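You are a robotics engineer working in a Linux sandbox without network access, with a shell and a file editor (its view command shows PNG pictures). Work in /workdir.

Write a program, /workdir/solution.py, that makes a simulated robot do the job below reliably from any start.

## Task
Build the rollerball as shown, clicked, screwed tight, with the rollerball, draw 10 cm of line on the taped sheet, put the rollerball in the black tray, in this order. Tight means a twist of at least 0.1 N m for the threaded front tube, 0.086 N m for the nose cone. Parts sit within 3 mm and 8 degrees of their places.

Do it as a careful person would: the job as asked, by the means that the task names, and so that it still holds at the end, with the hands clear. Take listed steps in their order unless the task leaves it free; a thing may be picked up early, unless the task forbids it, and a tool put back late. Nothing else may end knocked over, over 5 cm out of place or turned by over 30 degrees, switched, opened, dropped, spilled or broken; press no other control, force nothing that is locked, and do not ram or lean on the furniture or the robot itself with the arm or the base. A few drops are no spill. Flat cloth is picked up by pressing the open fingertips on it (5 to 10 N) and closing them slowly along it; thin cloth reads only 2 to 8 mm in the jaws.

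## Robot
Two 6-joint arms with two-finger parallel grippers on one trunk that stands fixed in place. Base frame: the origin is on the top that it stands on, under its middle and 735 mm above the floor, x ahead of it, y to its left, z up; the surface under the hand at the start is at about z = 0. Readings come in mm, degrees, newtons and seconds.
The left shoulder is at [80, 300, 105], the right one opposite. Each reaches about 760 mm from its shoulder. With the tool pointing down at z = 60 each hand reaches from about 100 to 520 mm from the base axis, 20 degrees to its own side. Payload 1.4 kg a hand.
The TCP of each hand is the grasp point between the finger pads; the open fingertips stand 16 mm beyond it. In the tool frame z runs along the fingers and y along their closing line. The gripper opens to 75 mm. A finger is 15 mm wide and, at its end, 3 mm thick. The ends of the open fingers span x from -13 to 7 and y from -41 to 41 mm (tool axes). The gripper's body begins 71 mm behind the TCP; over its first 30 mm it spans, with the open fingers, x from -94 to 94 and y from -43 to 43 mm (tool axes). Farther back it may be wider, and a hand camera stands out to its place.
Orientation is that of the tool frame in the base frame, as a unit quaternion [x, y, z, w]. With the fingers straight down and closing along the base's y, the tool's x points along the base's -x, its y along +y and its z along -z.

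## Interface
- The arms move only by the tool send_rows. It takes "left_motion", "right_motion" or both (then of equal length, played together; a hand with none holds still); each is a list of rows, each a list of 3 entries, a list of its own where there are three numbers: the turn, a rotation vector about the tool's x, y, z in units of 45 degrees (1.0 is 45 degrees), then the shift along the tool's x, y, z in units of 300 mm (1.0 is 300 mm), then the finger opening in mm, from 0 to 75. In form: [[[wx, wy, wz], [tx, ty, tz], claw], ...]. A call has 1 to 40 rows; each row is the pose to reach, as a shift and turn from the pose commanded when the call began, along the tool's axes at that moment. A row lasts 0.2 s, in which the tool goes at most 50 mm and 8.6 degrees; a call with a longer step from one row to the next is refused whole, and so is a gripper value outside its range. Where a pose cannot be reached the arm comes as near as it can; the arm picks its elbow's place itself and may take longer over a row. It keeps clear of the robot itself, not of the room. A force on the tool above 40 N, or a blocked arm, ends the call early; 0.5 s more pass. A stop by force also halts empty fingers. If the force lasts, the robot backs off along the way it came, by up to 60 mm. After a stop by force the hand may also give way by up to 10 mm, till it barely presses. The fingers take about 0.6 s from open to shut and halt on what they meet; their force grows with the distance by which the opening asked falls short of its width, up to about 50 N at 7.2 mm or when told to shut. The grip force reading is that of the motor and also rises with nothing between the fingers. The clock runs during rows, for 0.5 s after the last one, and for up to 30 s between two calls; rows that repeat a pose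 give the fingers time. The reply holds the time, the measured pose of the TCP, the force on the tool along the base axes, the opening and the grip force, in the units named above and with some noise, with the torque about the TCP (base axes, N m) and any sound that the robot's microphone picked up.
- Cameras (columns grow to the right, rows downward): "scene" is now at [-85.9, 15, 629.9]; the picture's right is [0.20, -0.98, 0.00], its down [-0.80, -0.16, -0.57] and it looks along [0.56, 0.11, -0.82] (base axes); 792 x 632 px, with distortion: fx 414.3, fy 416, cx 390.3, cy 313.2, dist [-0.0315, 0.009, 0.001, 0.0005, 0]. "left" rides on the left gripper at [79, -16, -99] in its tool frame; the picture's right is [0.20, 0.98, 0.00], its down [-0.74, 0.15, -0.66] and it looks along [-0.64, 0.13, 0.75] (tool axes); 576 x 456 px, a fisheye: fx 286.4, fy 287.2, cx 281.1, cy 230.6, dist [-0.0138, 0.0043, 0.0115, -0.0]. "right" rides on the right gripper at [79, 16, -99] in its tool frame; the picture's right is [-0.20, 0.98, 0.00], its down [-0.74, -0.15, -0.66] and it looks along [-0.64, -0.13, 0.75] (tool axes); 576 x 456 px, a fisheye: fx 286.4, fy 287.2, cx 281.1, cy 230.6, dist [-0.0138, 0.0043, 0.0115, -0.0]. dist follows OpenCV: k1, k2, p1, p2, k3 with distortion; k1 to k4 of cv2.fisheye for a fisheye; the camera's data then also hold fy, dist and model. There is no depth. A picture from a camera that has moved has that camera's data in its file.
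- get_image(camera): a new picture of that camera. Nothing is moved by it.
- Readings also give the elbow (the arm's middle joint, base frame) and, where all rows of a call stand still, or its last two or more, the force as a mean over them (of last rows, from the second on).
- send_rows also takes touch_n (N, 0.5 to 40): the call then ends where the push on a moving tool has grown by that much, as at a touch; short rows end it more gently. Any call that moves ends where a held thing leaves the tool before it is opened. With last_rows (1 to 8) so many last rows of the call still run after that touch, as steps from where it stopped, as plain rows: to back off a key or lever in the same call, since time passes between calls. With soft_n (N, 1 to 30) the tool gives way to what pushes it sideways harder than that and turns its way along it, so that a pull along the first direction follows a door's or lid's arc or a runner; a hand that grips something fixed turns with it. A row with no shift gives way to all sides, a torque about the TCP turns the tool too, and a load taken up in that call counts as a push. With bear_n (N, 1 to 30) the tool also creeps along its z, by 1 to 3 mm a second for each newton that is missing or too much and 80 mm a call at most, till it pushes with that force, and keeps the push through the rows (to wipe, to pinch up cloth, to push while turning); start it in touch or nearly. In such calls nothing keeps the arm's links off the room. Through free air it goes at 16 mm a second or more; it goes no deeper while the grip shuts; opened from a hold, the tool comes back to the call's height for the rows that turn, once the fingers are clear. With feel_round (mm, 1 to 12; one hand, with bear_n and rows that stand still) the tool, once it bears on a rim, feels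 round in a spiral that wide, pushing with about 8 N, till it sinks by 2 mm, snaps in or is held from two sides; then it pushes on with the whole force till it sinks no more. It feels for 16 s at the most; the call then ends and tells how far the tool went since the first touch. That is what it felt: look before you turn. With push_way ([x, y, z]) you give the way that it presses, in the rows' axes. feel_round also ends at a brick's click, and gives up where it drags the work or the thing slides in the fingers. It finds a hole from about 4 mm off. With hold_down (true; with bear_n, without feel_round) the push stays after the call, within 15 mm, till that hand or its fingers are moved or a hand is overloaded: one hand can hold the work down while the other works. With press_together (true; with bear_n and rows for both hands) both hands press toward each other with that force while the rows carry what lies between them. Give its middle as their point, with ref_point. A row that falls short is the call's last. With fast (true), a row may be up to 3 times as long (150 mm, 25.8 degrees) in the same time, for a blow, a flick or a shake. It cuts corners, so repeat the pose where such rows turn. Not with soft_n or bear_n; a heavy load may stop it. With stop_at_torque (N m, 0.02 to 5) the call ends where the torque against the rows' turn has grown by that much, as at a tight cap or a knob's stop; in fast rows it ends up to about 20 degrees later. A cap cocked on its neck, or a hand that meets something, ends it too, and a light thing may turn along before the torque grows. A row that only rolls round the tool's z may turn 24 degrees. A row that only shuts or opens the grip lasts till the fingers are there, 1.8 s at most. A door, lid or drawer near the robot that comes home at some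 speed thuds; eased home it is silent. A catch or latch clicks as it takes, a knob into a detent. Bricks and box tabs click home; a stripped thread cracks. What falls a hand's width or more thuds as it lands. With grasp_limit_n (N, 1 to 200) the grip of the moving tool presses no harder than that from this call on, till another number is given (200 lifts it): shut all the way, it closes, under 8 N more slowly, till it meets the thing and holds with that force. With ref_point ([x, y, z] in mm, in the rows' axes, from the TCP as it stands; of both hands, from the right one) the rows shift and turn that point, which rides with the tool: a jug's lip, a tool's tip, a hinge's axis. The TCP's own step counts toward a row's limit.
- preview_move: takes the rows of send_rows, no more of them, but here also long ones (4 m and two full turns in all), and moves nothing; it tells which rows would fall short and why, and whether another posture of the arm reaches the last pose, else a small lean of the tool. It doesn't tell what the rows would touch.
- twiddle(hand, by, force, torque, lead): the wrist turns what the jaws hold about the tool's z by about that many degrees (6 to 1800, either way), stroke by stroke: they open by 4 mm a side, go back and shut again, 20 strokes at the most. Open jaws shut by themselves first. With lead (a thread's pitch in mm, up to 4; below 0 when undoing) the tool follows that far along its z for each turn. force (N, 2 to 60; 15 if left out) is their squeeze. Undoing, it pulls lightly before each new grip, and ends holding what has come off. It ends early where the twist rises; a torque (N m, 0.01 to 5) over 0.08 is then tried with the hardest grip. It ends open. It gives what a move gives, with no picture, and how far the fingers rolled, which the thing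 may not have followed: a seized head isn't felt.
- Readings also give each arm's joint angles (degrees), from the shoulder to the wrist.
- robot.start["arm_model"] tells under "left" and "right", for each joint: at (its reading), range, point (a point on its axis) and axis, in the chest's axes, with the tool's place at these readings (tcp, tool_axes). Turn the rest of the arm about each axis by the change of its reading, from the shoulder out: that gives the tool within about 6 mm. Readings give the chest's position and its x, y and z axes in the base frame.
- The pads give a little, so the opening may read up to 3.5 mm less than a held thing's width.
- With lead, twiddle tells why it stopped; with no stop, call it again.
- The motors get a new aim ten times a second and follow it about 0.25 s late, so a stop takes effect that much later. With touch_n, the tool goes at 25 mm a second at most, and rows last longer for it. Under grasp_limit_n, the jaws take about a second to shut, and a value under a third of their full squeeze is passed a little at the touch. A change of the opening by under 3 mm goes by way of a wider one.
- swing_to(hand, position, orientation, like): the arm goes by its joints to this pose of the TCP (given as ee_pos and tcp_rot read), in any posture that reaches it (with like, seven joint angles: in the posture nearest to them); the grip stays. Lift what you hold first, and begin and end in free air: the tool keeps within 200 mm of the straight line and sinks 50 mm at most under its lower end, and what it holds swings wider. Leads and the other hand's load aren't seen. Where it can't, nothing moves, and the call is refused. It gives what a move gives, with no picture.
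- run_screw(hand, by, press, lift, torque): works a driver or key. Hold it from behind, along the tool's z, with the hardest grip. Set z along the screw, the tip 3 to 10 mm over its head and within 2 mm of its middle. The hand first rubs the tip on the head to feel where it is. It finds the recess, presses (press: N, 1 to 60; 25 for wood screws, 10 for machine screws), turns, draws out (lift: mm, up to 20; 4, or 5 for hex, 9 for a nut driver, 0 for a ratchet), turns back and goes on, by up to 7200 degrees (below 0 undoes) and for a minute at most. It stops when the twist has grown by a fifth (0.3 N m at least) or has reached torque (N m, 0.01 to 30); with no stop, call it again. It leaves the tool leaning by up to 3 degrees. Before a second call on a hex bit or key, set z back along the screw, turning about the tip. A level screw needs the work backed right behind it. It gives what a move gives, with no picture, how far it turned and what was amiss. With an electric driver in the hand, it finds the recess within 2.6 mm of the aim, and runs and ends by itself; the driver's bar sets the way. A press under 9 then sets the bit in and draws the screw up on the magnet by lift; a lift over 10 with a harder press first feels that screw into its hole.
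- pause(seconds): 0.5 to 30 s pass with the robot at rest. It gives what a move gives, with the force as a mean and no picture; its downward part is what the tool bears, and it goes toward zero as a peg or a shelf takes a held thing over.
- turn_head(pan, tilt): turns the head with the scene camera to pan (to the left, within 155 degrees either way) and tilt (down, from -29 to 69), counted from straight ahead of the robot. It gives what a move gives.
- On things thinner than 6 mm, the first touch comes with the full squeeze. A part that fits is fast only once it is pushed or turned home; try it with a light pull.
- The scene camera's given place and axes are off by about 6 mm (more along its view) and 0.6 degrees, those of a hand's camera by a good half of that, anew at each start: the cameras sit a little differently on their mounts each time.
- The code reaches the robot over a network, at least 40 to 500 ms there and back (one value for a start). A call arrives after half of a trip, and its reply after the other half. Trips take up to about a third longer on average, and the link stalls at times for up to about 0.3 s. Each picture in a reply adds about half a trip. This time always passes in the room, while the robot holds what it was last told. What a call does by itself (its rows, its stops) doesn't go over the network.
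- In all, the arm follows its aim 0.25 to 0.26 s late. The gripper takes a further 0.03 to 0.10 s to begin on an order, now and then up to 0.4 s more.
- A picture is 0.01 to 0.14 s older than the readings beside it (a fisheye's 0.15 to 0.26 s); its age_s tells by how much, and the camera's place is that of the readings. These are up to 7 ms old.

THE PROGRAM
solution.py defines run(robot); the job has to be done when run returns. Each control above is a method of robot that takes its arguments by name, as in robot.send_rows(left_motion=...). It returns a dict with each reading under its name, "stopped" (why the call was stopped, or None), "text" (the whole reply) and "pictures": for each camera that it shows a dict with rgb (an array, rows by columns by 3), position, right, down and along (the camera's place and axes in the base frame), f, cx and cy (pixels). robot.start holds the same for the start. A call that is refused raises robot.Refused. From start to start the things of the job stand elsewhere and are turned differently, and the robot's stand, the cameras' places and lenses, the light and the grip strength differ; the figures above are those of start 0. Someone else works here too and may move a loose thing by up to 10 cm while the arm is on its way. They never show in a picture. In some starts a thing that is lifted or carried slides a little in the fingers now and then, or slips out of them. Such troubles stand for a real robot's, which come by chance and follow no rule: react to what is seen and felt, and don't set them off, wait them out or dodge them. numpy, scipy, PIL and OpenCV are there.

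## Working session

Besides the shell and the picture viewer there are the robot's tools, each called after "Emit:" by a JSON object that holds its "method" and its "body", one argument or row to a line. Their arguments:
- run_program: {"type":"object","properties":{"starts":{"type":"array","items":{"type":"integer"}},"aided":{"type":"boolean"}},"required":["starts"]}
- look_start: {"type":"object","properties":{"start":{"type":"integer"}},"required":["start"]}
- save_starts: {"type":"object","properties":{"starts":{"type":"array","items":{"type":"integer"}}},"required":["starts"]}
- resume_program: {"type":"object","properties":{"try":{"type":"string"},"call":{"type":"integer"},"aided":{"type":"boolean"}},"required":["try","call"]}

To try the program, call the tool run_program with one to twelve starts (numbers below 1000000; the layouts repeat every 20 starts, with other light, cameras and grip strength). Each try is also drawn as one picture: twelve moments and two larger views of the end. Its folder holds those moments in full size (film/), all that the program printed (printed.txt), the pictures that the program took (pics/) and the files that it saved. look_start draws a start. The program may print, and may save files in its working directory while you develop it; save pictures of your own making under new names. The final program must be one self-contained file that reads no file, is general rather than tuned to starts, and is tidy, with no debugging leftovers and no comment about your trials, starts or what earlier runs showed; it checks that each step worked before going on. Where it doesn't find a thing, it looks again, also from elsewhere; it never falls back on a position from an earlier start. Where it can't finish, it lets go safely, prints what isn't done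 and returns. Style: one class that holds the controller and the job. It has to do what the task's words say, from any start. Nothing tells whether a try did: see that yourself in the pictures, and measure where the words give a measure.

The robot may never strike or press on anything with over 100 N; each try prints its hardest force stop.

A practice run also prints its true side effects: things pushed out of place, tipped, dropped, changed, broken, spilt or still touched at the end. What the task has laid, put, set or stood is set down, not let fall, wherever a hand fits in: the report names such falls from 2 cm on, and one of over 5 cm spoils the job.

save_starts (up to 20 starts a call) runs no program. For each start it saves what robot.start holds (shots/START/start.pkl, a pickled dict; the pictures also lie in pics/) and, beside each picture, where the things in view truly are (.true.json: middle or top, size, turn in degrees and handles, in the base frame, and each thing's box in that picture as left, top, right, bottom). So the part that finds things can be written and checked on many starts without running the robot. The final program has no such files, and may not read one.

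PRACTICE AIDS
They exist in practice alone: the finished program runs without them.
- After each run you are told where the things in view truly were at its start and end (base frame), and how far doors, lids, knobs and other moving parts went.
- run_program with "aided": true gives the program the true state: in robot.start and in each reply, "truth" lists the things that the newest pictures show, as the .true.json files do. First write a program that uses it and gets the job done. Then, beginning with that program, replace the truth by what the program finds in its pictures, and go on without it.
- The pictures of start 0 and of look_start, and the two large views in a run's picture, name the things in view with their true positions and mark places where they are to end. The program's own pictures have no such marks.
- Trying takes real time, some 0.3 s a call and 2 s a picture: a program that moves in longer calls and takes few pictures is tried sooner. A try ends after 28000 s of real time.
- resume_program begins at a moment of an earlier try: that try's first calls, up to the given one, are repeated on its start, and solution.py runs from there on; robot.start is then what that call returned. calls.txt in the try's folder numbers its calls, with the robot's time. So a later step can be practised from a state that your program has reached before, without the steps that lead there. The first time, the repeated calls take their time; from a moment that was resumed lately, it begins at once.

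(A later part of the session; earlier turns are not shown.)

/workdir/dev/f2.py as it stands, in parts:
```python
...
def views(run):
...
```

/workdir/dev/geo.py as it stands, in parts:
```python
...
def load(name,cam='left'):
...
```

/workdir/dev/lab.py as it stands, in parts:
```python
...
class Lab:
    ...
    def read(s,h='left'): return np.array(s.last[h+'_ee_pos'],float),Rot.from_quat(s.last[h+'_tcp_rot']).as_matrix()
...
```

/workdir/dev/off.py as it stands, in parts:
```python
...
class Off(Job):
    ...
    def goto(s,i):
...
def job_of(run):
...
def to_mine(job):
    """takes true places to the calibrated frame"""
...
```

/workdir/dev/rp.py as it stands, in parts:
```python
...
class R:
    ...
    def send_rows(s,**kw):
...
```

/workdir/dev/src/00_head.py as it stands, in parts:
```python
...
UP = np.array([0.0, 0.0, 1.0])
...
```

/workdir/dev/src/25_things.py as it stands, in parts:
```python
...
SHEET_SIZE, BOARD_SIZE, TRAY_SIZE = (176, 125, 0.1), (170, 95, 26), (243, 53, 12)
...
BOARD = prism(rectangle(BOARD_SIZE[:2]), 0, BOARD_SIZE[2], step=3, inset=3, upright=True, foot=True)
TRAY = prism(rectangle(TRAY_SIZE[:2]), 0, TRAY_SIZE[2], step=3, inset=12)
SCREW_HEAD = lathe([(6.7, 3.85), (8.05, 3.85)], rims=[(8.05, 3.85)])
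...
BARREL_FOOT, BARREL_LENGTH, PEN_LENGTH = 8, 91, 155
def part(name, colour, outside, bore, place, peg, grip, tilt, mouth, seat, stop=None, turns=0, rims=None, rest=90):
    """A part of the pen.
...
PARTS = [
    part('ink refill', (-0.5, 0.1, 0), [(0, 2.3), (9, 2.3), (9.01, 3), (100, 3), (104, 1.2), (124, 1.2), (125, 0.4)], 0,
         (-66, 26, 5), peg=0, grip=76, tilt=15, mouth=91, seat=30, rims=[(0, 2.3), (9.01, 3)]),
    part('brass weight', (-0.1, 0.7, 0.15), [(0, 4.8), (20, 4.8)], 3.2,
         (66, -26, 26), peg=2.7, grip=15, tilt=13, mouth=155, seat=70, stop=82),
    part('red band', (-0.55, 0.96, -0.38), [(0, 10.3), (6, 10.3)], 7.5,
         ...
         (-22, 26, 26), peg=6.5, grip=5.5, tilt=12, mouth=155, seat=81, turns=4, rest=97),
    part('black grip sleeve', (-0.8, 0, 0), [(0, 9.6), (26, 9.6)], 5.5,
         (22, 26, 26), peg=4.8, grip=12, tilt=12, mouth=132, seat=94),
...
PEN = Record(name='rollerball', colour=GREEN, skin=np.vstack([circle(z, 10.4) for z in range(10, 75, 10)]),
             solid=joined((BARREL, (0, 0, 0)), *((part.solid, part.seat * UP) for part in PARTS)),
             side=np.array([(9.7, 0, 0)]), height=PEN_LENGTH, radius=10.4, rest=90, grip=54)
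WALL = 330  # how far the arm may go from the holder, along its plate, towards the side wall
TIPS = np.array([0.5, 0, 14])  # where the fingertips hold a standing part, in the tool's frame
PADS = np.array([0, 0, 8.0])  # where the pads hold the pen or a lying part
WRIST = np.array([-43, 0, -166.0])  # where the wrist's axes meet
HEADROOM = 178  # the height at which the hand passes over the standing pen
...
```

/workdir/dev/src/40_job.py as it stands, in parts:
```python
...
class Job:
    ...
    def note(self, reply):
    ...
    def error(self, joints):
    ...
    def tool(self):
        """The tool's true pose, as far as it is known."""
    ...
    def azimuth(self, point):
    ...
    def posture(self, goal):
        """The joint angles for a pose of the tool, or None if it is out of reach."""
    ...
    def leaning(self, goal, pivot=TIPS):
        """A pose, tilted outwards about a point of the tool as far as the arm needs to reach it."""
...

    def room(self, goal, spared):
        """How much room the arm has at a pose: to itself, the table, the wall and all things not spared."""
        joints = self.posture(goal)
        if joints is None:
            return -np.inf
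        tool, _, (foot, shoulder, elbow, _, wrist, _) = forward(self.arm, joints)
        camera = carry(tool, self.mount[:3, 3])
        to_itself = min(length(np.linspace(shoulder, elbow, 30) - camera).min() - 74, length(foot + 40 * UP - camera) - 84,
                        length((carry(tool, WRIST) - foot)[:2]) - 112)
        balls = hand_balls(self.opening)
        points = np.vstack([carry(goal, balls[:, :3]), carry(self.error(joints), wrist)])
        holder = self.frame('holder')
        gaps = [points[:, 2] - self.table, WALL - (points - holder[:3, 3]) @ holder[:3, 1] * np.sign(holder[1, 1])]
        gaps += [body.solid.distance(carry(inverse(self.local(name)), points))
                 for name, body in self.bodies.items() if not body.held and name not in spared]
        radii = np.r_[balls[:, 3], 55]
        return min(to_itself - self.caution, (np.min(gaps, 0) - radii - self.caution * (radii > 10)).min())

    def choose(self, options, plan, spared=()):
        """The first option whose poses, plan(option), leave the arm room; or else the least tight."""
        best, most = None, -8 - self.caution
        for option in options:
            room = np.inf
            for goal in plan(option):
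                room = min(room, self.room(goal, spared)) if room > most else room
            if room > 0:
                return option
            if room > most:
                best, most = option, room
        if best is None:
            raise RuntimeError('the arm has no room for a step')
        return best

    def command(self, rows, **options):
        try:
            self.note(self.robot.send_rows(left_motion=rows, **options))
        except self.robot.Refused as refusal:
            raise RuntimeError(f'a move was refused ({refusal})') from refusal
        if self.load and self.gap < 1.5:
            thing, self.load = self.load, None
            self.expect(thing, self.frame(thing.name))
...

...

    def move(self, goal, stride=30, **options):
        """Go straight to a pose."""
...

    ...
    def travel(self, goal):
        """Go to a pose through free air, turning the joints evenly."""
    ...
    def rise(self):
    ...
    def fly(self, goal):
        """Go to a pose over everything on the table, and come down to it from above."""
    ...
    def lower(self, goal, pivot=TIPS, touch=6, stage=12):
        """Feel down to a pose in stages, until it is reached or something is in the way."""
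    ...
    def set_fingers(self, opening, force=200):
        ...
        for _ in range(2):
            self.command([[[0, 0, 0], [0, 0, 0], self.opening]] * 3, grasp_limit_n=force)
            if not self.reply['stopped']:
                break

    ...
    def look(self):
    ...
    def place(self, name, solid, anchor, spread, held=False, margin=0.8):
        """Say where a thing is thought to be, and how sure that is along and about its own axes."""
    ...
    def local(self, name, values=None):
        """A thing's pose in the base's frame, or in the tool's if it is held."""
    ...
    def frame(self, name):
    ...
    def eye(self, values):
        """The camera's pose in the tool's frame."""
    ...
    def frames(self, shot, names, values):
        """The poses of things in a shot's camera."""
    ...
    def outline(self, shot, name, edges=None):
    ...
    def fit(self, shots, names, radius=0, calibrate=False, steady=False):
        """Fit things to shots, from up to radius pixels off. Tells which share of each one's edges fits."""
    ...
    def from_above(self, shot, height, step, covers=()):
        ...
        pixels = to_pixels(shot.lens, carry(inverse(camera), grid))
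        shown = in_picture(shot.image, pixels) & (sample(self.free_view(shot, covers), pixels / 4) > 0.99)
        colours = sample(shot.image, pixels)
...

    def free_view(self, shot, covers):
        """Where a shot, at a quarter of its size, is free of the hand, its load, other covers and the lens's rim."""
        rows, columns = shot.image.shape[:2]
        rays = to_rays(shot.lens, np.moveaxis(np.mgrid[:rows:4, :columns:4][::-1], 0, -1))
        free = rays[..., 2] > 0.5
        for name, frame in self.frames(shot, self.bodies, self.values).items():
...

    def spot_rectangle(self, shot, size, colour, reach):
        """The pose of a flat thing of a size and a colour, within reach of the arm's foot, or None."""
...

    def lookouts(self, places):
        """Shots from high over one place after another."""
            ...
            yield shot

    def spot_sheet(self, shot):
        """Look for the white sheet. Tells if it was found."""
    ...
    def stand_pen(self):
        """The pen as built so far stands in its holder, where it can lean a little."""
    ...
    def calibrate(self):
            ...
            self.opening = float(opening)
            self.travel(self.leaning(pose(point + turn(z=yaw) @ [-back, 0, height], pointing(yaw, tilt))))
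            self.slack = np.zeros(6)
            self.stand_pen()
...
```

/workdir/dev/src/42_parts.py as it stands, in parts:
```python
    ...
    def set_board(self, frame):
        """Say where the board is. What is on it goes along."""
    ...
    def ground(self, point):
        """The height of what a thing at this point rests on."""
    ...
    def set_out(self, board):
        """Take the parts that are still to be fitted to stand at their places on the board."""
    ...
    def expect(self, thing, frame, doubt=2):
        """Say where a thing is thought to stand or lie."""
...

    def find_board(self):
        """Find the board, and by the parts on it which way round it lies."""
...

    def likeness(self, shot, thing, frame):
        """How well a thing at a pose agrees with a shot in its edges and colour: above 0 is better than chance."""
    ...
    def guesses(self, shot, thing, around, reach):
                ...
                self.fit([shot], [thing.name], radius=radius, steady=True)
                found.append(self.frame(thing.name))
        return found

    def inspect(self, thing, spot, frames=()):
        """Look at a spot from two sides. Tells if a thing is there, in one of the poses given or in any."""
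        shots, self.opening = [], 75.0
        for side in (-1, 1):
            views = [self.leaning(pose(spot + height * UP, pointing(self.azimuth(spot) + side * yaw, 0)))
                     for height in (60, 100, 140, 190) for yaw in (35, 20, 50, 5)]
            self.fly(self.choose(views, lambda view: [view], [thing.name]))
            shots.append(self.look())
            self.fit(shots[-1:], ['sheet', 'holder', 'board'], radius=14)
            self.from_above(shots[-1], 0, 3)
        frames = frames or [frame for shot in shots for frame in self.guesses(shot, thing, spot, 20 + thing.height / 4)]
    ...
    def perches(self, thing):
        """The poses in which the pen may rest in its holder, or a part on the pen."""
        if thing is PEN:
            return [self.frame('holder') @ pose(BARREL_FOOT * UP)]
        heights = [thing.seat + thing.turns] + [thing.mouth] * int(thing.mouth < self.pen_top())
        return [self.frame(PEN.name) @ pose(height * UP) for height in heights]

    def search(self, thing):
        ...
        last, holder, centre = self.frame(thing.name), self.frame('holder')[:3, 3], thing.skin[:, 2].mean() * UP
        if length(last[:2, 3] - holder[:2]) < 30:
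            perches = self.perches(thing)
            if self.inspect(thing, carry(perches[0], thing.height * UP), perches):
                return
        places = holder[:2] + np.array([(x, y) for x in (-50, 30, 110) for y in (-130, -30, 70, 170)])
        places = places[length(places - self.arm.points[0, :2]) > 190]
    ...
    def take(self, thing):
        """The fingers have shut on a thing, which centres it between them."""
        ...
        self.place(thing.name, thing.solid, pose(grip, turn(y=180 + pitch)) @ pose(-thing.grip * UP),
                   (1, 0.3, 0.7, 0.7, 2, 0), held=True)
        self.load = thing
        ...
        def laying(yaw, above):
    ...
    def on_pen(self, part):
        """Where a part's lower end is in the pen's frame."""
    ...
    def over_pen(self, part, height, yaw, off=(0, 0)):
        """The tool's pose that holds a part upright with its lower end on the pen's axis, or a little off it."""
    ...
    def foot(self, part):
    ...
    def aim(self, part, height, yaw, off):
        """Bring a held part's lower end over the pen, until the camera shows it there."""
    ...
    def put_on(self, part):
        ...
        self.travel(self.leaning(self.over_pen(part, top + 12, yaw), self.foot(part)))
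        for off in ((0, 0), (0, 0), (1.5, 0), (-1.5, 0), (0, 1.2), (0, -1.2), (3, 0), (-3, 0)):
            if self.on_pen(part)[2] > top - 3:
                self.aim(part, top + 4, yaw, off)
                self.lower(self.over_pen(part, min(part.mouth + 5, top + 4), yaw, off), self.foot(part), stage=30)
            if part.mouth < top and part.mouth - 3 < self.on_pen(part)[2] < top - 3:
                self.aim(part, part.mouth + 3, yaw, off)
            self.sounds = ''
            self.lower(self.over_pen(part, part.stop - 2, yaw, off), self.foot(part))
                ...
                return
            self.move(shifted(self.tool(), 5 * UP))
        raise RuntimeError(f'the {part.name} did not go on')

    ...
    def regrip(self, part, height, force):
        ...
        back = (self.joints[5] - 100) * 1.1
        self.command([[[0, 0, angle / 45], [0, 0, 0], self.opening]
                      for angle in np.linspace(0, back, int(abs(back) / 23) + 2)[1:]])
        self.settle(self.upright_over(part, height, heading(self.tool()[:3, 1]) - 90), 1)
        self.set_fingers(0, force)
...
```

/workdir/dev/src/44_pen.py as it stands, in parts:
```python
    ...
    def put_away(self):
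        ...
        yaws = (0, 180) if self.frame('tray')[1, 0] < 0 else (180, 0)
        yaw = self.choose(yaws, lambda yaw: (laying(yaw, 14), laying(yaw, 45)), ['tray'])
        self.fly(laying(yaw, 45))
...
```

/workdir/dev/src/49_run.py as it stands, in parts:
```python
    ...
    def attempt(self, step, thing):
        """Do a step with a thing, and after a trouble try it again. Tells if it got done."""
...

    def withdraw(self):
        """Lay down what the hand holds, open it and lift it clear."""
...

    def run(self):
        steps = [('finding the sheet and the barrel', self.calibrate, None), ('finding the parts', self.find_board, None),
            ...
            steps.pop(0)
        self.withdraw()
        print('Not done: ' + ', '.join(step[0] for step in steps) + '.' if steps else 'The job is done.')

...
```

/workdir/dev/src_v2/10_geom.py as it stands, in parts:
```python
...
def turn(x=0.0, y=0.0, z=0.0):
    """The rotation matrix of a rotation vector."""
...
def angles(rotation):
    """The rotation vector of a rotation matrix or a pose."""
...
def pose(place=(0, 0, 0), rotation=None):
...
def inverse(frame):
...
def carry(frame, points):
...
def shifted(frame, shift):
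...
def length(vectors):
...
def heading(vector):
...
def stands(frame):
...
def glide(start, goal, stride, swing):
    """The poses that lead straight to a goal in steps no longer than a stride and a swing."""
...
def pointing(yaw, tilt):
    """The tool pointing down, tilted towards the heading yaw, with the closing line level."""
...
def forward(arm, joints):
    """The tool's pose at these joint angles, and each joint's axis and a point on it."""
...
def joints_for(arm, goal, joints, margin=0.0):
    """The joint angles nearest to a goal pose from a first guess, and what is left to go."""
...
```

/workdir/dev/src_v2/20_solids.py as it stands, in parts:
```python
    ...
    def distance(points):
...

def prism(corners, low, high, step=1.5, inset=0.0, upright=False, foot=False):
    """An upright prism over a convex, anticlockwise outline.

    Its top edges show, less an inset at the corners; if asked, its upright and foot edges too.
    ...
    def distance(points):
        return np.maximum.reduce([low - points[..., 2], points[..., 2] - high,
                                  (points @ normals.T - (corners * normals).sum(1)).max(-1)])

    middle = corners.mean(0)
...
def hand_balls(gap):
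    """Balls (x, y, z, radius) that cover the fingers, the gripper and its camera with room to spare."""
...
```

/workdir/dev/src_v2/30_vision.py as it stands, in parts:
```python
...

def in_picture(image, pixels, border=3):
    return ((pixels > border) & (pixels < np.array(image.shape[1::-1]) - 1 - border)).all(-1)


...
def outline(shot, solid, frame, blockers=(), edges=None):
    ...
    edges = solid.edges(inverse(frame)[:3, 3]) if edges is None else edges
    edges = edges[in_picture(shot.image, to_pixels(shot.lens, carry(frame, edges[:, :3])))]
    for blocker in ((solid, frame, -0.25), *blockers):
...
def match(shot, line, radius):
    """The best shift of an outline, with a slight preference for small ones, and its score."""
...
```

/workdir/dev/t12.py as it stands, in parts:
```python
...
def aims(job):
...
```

```bash
cd /workdir/dev; cat > t13.py <<'EOF'
from t12 import *
RUNS='031_start201 029_start101 029_start102 029_start104 029_start107 029_start110 029_start112 029_start116 029_start118 029_start119 031_start203 029_start105 029_start100'.split()
V={'base':(1,.3,.7,.7,2,0),'size':(4,.3,4,.7,2,0),'par':(4,.02,4,.3,2,0)}
out=[]
for run in RUNS[int(sys.argv[1])::2]:
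    job=job_of(run); M=to_mine(job)
    for i,k,d,tl in aims(job):
        p=PARTS[k]; job.built=PARTS[:k]; r=[]
        for name,sp in V.items():
            job.slack=np.zeros(6); shot=job.goto(i); job.values[PEN.name]=np.zeros(6); job.stand_pen(); job.bodies[PEN.name].spread[3:5]=.2
            for q in PARTS: job.bodies.pop(q.name,None)
            job.expect(p,pose(carry(job.tool(),TIPS)-p.grip*UP)); job.take(p)
            job.fit([shot],['sheet','holder'],radius=12); job.fit([shot],['sheet','holder',PEN.name,p.name],radius=6)
            job.bodies[p.name].spread=np.maximum(sp,.01); job.fit([shot],['sheet','holder',PEN.name,p.name]);job.fit([shot],['sheet','holder',PEN.name,p.name])
            c=carry(job.frame(p.name),p.height/2*UP); ax=carry(job.frame(PEN.name),(c[2]-8)*UP); R=turn(z=-heading(job.tool()[:3,1])+90)
            e=R@(c-ax-M[:3,:3]@d*[1,1,0]); r.append((e[0],c[2]-job.table-d[2]-53.5,job.local(p.name)[1,3]))
        out.append((run[-3:],k,np.array(r)))
pickle.dump(out,open(f'/tmp/t13_{sys.argv[1]}.pkl','wb'))
EOF
cat > t13s.py <<'EOF'
import pickle,numpy as np
np.set_printoptions(precision=1,suppress=True,linewidth=200)
O=sum((pickle.load(open(f'/tmp/t13_{i}.pkl','rb')) for i in (0,1)),[])
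for k in range(7):
    A=np.array([o[2] for o in O if o[1]==k]); print(k,[o[0] for o in O if o[1]==k])
    for v in range(A.shape[1]): print('   x',A[:,v,0],'z',A[:,v,1], 'sd',A[:,v,0].std().round(1), 'y',(A[:,v,2]*10).round().astype(int) if v==0 else '')
EOF
(python3 t13.py 0 & python3 t13.py 1; wait); python3 t13s.py
```

```text
0 ['201', '102', '107', '112', '118', '203', '100', '101', '104', '110', '116', '119', '105']
   x [ 4.4  0.3  1.8  1.4  0.8  3.   3.1  3.  -0.1  1.   2.   1.2  2.8] z [-1.9 -0.6 -1.6 -1.6 -1.7 -1.5 -0.2  0.9 -0.9 -2.1 -1.5 -1.3 -1.8] sd 1.3 y [ 6  2  5  3  3  2 13  9  2  3  2  6  4]
   x [ 2.5 -0.4  1.   0.9 -0.7  3.2 -0.5 -0.4 -1.   1.1  1.8 -0.8  3.2] z [ 0.2  0.6  0.1 -0.6  1.9 -1.4  3.9  7.   2.8  0.5 -1.   0.6 -2.2] sd 1.5 y 
   x [ 1.  -0.4 -0.4  0.8 -0.4  1.3 -0.9 -0.8 -0.1  0.3  0.2 -1.6  0.9] z [ 1.5  1.   1.6 -0.   1.8 -0.1  9.6  9.8  2.   0.9 -0.3  3.8  1. ] sd 0.8 y 
1 ['201', '102', '107', '112', '118', '203', '101', '104', '110', '116', '119', '105']
   x [3.5 1.3 3.3 0.4 1.3 3.8 2.  0.5 2.3 1.  2.3 0.6] z [-4.2 -1.6 -3.1 -1.  -0.3 -2.2 -2.  -0.  -0.2 -0.9 -0.9 -0.5] sd 1.1 y [ 3  4  8  2  2  6  3 -2  3  1  3  2]
   x [ 0.4 -0.2  1.5  0.5  1.   0.5 -0.8  0.7  0.6  0.8  1.1 -0.4] z [-1.3  0.  -1.3 -1.2 -0.   1.2  1.6 -0.2  1.5 -0.7  0.4  0.5] sd 0.6 y 
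   x [ 0.6 -1.  -0.8 -0.6  0.3 -0.4 -0.3  1.4  0.8  0.9  0.  -0.6] z [-1.4  0.8  0.9 -0.1  0.8  2.   0.8 -1.   1.4 -0.9  1.4  0.6] sd 0.7 y 
2 ['102', '107', '118', '101', '104', '110', '116', '119', '105']
   x [ 1.   1.   2.   1.1  0.5 -0.3  1.9  0.7  1.7] z [-0.7 -1.6 -1.  -0.4 -0.7  0.6 -0.4  0.3  0.3] sd 0.7 y [ 2  2  2  1  2 -1  2  3  1]
   x [ 1.8  0.9  2.7  0.9  0.7 -0.7  1.2  1.3  0.1] z [-1.6 -1.4 -1.9 -0.2 -0.9  1.1  0.5 -0.3  2.1] sd 0.9 y 
   x [ 0.6  0.3  1.5  0.8 -0.1 -0.2  0.9 -0.3  0.8] z [-0.3 -0.7 -0.5 -0.  -0.1  0.5  0.9  1.4  1.4] sd 0.6 y 
3 ['102', '107', '118', '101', '104', '110', '116', '119', '105']
   x [0.9 1.6 1.8 2.3 1.2 1.4 2.5 0.3 2.8] z [ 1.  -0.2 -0.3 -0.  -0.1  0.2 -0.1  1.1 -0.8] sd 0.8 y [2 3 4 4 2 3 2 1 3]
   x [ 0.7  1.7  1.5  1.8  1.1  1.4  2.1 -0.2  2.9] z [ 1.2 -0.3 -0.1  0.5 -0.   0.2  0.3  1.5 -0.9] sd 0.8 y 
   x [ 0.7  1.5  1.1  1.   0.6  1.   1.7 -0.2  2.4] z [ 1.2 -0.1  0.2  1.2  0.4  0.5  0.6  1.5 -0.5] sd 0.7 y 
4 ['102', '107', '118', '101', '104', '110', '116', '119', '105']
   x [2.  1.9 2.1 1.9 0.9 1.4 1.2 0.9 2.6] z [-0.6 -0.8 -1.2 -1.8 -1.1  0.3 -0.6 -0.2 -2.1] sd 0.5 y [1 4 4 4 2 4 3 1 4]
   x [2.8 1.9 2.6 2.4 1.6 1.9 2.4 1.6 2.9] z [-1.4 -0.8 -1.7 -2.2 -1.6 -0.2 -1.8 -0.9 -2.3] sd 0.5 y 
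   x [2.2 1.2 1.9 1.5 0.8 1.1 1.4 1.  2.3] z [-0.8 -0.2 -1.1 -1.4 -1.   0.6 -0.9 -0.3 -1.8] sd 0.5 y 
5 ['102', '107', '101', '104', '110', '116', '119']
   x [-0.3  0.3  0.3  0.4  0.3  0.5  0.7] z [ 0.7  0.7 -0.3  0.6  1.   1.2  1.6] sd 0.3 y [ 0  0  1  2 -1  0  1]
   x [ 0.2  1.   0.2 -1.5  0.9 -0.2  1. ] z [ 0.1 -0.1 -0.1  2.8  0.3  2.   1.2] sd 0.9 y 
   x [-0.1  0.7 -0.  -1.1  0.9  0.2  0.5] z [0.4 0.3 0.1 2.1 0.4 1.5 1.7] sd 0.6 y 
6 ['102', '107', '101', '104', '110', '119']
   x [0.3 1.8 1.5 1.1 1.8 1.1] z [ 0.2 -0.6 -0.7 -0.7  0.4 -0.1] sd 0.5 y [0 3 2 1 1 2]
   x [2.4 2.1 1.4 1.5 2.3 0.4] z [-2.  -0.8 -0.6 -1.1 -0.1  0.6] sd 0.7 y 
   x [ 2.   0.4  0.5  0.4  1.3 -0.3] z [-1.7  0.7  0.3 -0.2  0.8  1.2] sd 0.7 y 
```

```bash
cd /workdir/dev; python3 - <<'EOF'
def sub(p,*pairs):
    p='src/'+p; s=open(p).read()
    for a,b in pairs:
        assert s.count(a)==1,(p,a,s.count(a)); s=s.replace(a,b)
    open(p,'w').write(s)
def between(p,a,b,new):
    p='src/'+p; s=open(p).read(); i=s.index(a); j=s.index(b,i); open(p,'w').write(s[:i]+new+s[j:])
sub('30_vision.py',('''def in_picture(image, pixels, border=3):
    return ((pixels > border) & (pixels < np.array(image.shape[1::-1]) - 1 - border)).all(-1)
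''','''def in_picture(shot, pixels):
    """Which pixels lie well within a shot and within the round rim of its lens."""
    lens, size = shot.lens, np.array(shot.image.shape[1::-1])
    return ((pixels > 3) & (pixels < size - 4)).all(-1) & (length(pixels - (lens['cx'], lens['cy'])) < 1.04 * lens['f'])
'''),("in_picture(shot.image, to","in_picture(shot, to"))
sub('20_solids.py',("inset=0.0, upright=False, foot=False):","inset=0.0, upright=False, foot=False, wall=np.inf):"),
('''    """An upright prism over a convex, anticlockwise outline.
''','''    """An upright prism over a convex, anticlockwise outline; hollow if it has a wall's thickness.
'''),
('''        return np.maximum.reduce([low - points[..., 2], points[..., 2] - high,
                                  (points @ normals.T - (corners * normals).sum(1)).max(-1)])
''','''        beside = (points @ normals.T - (corners * normals).sum(1)).max(-1)
        return np.maximum.reduce([low - points[..., 2], points[..., 2] - high, beside, -beside - wall])
'''))
sub('25_things.py',("step=3, inset=12)","step=3, inset=12, wall=3)"),("part('ink refill', (-0.5, 0.1, 0)","part('ink refill', (-0.1, 0.1, 0)"),
("[(0, 9.6), (26, 9.6)]","[(0, 9.5), (26, 9.5)]"),
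("TIPS = np","LEAFLET = 262  # likewise ahead of the holder, towards the foot of the leaflet, which leans back\nTIPS = np"))
between('40_job.py',"    def room(self","    def choose(",'''    def to_bounds(self, points):
        """How far points are from the side wall and the leaflet."""
        holder = self.frame('holder')
        ahead, left = ((points - holder[:3, 3]) @ holder[:3, :2] * np.sign(holder[0, 0])).T
        return np.minimum(WALL - left, LEAFLET + 0.3 * points[..., 2] - ahead)

    def room(self, goal, spared=()):
        """How much room the arm has at a pose: to itself, the table, the bounds and all things not spared."""
        joints = self.posture(goal)
        if joints is None:
            return -np.inf
        tool, _, (foot, shoulder, elbow, _, wrist, _) = forward(self.arm, joints)
        camera = carry(tool, self.mount[:3, 3])
        to_itself = min(length(np.linspace(shoulder, elbow, 30) - camera).min() - 74,
                        length(foot + 40 * UP - camera) - 84, length((carry(tool, WRIST) - foot)[:2]) - 112)
        balls = hand_balls(self.opening)
        points = np.vstack([carry(goal, balls[:, :3]), carry(self.error(joints), [wrist, elbow])])
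        gaps = [points[:, 2] - self.table, self.to_bounds(points)]
        gaps += [body.solid.distance(carry(inverse(self.local(name)), points))
                 for name, body in self.bodies.items() if not body.held and name not in spared]
        radii = np.r_[balls[:, 3], 55, 72]
        return min(to_itself - self.caution, (np.min(gaps, 0) - radii - self.caution * (radii > 10)).min())

''')
between('40_job.py',"    def command(self","    def move(",'''    def command(self, steps, **options):
        """Send poses, given as seen from the tool, as rows."""
        rows = [[(angles(step) / 45).tolist(), (step[:3, 3] / 300).tolist(), self.opening] for step in steps]
        try:
            self.note(self.robot.send_rows(left_motion=rows, **options))
        except self.robot.Refused as refusal:
            raise RuntimeError(f'a move was refused ({refusal})') from refusal
        if self.load and self.gap < 1.5:
            thing, self.load = self.load, None
            self.expect(thing, self.frame(thing.name))
            raise RuntimeError(f'the {thing.name} slipped from the fingers')

    def send(self, poses, **options):
        """Lead the tool through true poses and let it come to rest. Tells if an option stopped it."""
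        steps, joints, start = [np.eye(4)], self.joints, self.read
        for goal in poses:
            joints = joints_for(self.arm, inverse(self.error(joints)) @ goal, joints)[0]
            steps += glide(steps[-1], inverse(self.error(joints) @ start) @ goal, 48, 8.4)
        self.command(steps[1:] + steps[-1:], **options)
        stopped = self.reply['stopped']
        if stopped and not options:
            ahead = [inverse(self.read) @ start @ step for step in steps]
            reached = np.argmin([length(step[:3, 3]) + 3 * length(angles(step)) for step in ahead])
            self.command(glide(np.eye(4), ahead[max(reached - 2, 0)], 30, 7))
            raise RuntimeError(f'a move was {stopped}')
        return bool(stopped)

''')
sub('40_job.py',("self.command([[[0, 0, 0], [0, 0, 0], self.opening]] * 3, grasp","self.command([np.eye(4)] * 3, grasp"),
("in_picture(shot.image, pixels)","in_picture(shot, pixels)"),
('''        """Where a shot, at a quarter of its size, is free of the hand, its load, other covers and the lens's rim."""''','''        """Where a shot, at a quarter of its size, is free of the hand, its load and other covers."""'''),
("free = rays[..., 2] > 0.5","free = rays[..., 2] > 0.4"))
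between('40_job.py',"    def lookouts(self","    def spot_sheet(",'''    def register(self, shot, landmarks=('sheet', 'holder')):
        """Correct the arm's pose in a shot by landmarks, if they show well in it."""
        slack = self.slack
        names = [name for name in landmarks if len(self.outline(shot, name).points) > 40]
        if names and min(self.fit([shot], names, radius=16).values()) < 0.4:
            self.slack = self.values[shot.name] = slack

    def lookouts(self, places):
        """Shots from high over one place after another, where the arm has room."""
        known = 'holder' in self.bodies
        for x, y in places:
            goal = self.leaning(pose((x, y, 196), pointing(min(self.azimuth((x, y)), 20), 8)))
            if known and self.room(goal, self.bodies) < -self.caution:
                continue
            self.rise()
            self.travel(goal)
            shot = self.look()
            if known:
                self.register(shot)
            yield shot

''')
sub('40_job.py',('''            self.travel(self.leaning(pose(point + turn(z=yaw) @ [-back, 0, height], pointing(yaw, tilt))))
''','''            views = [self.leaning(pose(point + turn(z=yaw) @ [-back * k, 0, height], pointing(yaw, tilt * k)))
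                     for k in (1, 0.8, 0.6, 0.4, 0)]
            self.travel(self.choose(views, lambda view: [view], self.bodies))
'''))
between('42_parts.py',"    def find_board(self","    def likeness(",'''    def sight_board(self, shot, radius):
        """Measure where the board is, from up to radius pixels off. Tells if it shows there."""
        before, slack = self.frame('board'), self.slack
        self.place('board', BOARD, before, (6, 6, 2, 0.4, 0.4, 2))
        if self.fit([shot], ['board'], radius=radius)['board'] > 0.4:
            self.set_board(self.frame('board'))
            return True
        self.set_board(before)
        self.slack = slack
        return False

    def find_board(self):
        """Find the board, and by the parts on it which way round it lies."""
        around = np.array([(30, 170), (100, 170), (-40, 170), (60, 60), (-60, 60)])
        for shot in self.lookouts(self.frame('holder')[:2, 3] + around):
            frame = self.spot_rectangle(shot, BOARD_SIZE, lambda tone: np.clip(tone.warm, 0, 0.5), 480)
            if frame is None:
                continue
            self.set_out(frame)
            if not self.sight_board(shot, 14):
                continue
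            shot = next(self.lookouts([self.frame('board')[:2, 3]]), shot)
            if not self.sight_board(shot, 20):
                continue
            ways, scores = [self.frame('board') @ pose(rotation=turn(z=yaw)) for yaw in (0, 180)], []
            names = ['pegs'] + [part.name for part in PARTS[len(self.built):]]
            for way in ways:
                self.set_out(way)
                scores.append(sum(match(shot, self.outline(shot, name), 3)[1] for name in names))
            self.set_out(ways[np.argmax(scores)])
            return
        raise RuntimeError('the board with the parts was not found')

    def sight(self, thing, radius):
        """Measure from close by where a thing is, from up to radius pixels off."""
        shot, frame = self.look(), self.frame(thing.name)
        if thing is PEN and stands(frame):
            shares = self.fit([shot], ['holder', PEN.name], radius=8)
        elif self.ground(frame[:3, 3]) > self.table:
            if not self.sight_board(shot, max(radius, 10)):
                self.find_board()
                raise RuntimeError('the board is not where it was')
            self.expect(thing, self.frame(thing.name))
            shares = self.fit([shot], ['board', thing.name], radius=6 if stands(frame) else radius)
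        else:
            self.expect(thing, frame)
            shares = self.fit([shot], [thing.name], radius=radius)
        if shares[thing.name] < 0.28:
            self.expect(thing, frame)
            raise RuntimeError(f'the {thing.name} is not where it was expected')

''')
sub('42_parts.py',('''                found.append(self.frame(thing.name))
        return found
''','''                found.append(self.frame(thing.name))
        return [frame for frame in found if self.has_room(thing, frame)]

    def has_room(self, thing, frame):
        """Tells if a thing at a pose would be clear of the other things."""
        axis = carry(frame, np.outer(np.linspace(0, thing.height, 9), UP))
        gaps = [body.solid.distance(carry(inverse(self.frame(name)), axis)) for name, body in self.bodies.items()
                if name not in (thing.name, 'sheet', 'board', 'pegs')]
        return np.median(np.min([self.to_bounds(axis) + 10, *gaps], 0)) > 5
'''),
('''            self.fit(shots[-1:], ['sheet', 'holder', 'board'], radius=14)
''','''            self.register(shots[-1], ['board'] if self.ground(spot) > self.table else ['sheet', 'holder'])
'''),
('''            self.fly(self.choose(views, lambda view: [view], [thing.name]))
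''','''            views = [view for view in views if self.room(view, [thing.name] * (not frames)) > -self.caution]
            if not views:
                return False
            self.fly(views[0])
'''),
('''        if length(last[:2, 3] - holder[:2]) < 30:
            perches = self.perches(thing)
            if self.inspect(thing, carry(perches[0], thing.height * UP), perches):
                return
''','''        for frames in self.perches(thing):
            self.expect(thing, frames[0])
            if length(last[:2, 3] - frames[0][:2, 3]) < 30 and self.inspect(thing, carry(frames[0], thing.height * UP), frames):
                return
        if 'tray' not in self.bodies:
            self.attempt(self.find_tray, None)
'''),
('''        """The poses in which the pen may rest in its holder, or a part on the pen."""
        if thing is PEN:
            return [self.frame('holder') @ pose(BARREL_FOOT * UP)]
''','''        """Where a thing may have dropped into: the pen in its holder, a part on the pen or on its peg."""
        if thing is PEN:
            return [[self.frame('holder') @ pose(BARREL_FOOT * UP)]]
'''),
("        return [self.frame(PEN.name) @ pose(height * UP) for height in heights]\n","        return [self.frame(PEN.name) @ pose(height * UP) for height in heights], [self.frame('board') @ pose(thing.place)]\n"),
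("(1, 0.3, 0.7, 0.7, 2, 0), held=True)","(2, 0.02, 1.5, 0.3, 2, 0), held=True)"),
('''        self.command([[[0, 0, angle / 45], [0, 0, 0], self.opening]
                      for angle in np.linspace(0, back, int(abs(back) / 23) + 2)[1:]])
''','''        self.command([pose(rotation=turn(z=angle)) for angle in np.linspace(0, back, int(abs(back) / 23) + 2)[1:]])
'''),
('''        for off in ((0, 0), (0, 0), (1.5, 0), (-1.5, 0), (0, 1.2), (0, -1.2), (3, 0), (-3, 0)):
            if self.on_pen(part)[2] > top - 3:
                self.aim(part, top + 4, yaw, off)
                self.lower(self.over_pen(part, min(part.mouth + 5, top + 4), yaw, off), self.foot(part), stage=30)
            if part.mouth < top and part.mouth - 3 < self.on_pen(part)[2] < top - 3:
                self.aim(part, part.mouth + 3, yaw, off)
''','''        for off in ((0, 0), (0, 0), (1.8, 0), (-1.8, 0), (0, 1.2), (0, -1.2), (3.5, 0), (-3.5, 0)):
            self.aim(part, top + 4, yaw, off)
            if part.mouth < top:
                self.lower(self.over_pen(part, part.mouth + 5, yaw, off), self.foot(part), stage=30)
                if self.on_pen(part)[2] < top - 3:
                    self.aim(part, part.mouth + 3, yaw, off)
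'''),
("            self.move(shifted(self.tool(), 5 * UP))\n","            self.move(self.leaning(shifted(self.tool(), (top + 6 - self.on_pen(part)[2]) * UP), self.foot(part)))\n"),
)
sub('44_pen.py',("laying(yaw, 45)), ['tray'])","laying(yaw, 45)))"))
between('49_run.py',"    def withdraw(self","    def run(self",'''    def set_down(self):
        """Lower what the hand holds until it touches the sheet, and let go of it."""
        if self.load:
            spot = self.frame('sheet')[:3, 3]
            goal = pose(spot, pointing(self.azimuth(spot), 0))
            self.fly(shifted(goal, 110 * UP))
            self.lower(shifted(goal, 15 * UP), touch=4, stage=30)
            self.set_fingers(40)

    def withdraw(self):
        """Open the hand and lift it clear."""
        self.set_fingers(max(self.gap, 30))
        self.headroom = HEADROOM
        self.rise()

''')
sub('49_run.py',("        self.withdraw()\n","        self.attempt(self.set_down, None)\n        self.attempt(self.withdraw, None)\n"))
EOF
python3 - <<'EOF'
import cv2,pickle,glob,numpy as np
for r in sorted(glob.glob('/workdir/runs/031_*'))[:8]:
    p=pickle.load(open(r+'/log.pkl','rb'))[0][2]['pictures']['left']; g=p['rgb'].mean(2); v,u=np.nonzero(cv2.medianBlur(g.astype(np.uint8),5)<6)
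    d=np.hypot(u-p['cx'],v-p['cy']); print(round(p['f']),round(p['cx']),round(p['cy']),round(np.percentile(d,.5)/p['f'],3),end=' | ')
EOF
```

```text
286 281 231 0.581 | 286 281 231 0.531 | 286 281 231 0.582 | 286 281 231 0.977 | 286 281 231 0.526 | 286 281 231 0.488 | 286 281 231 0.62 | 286 281 231 0.552 | 
```

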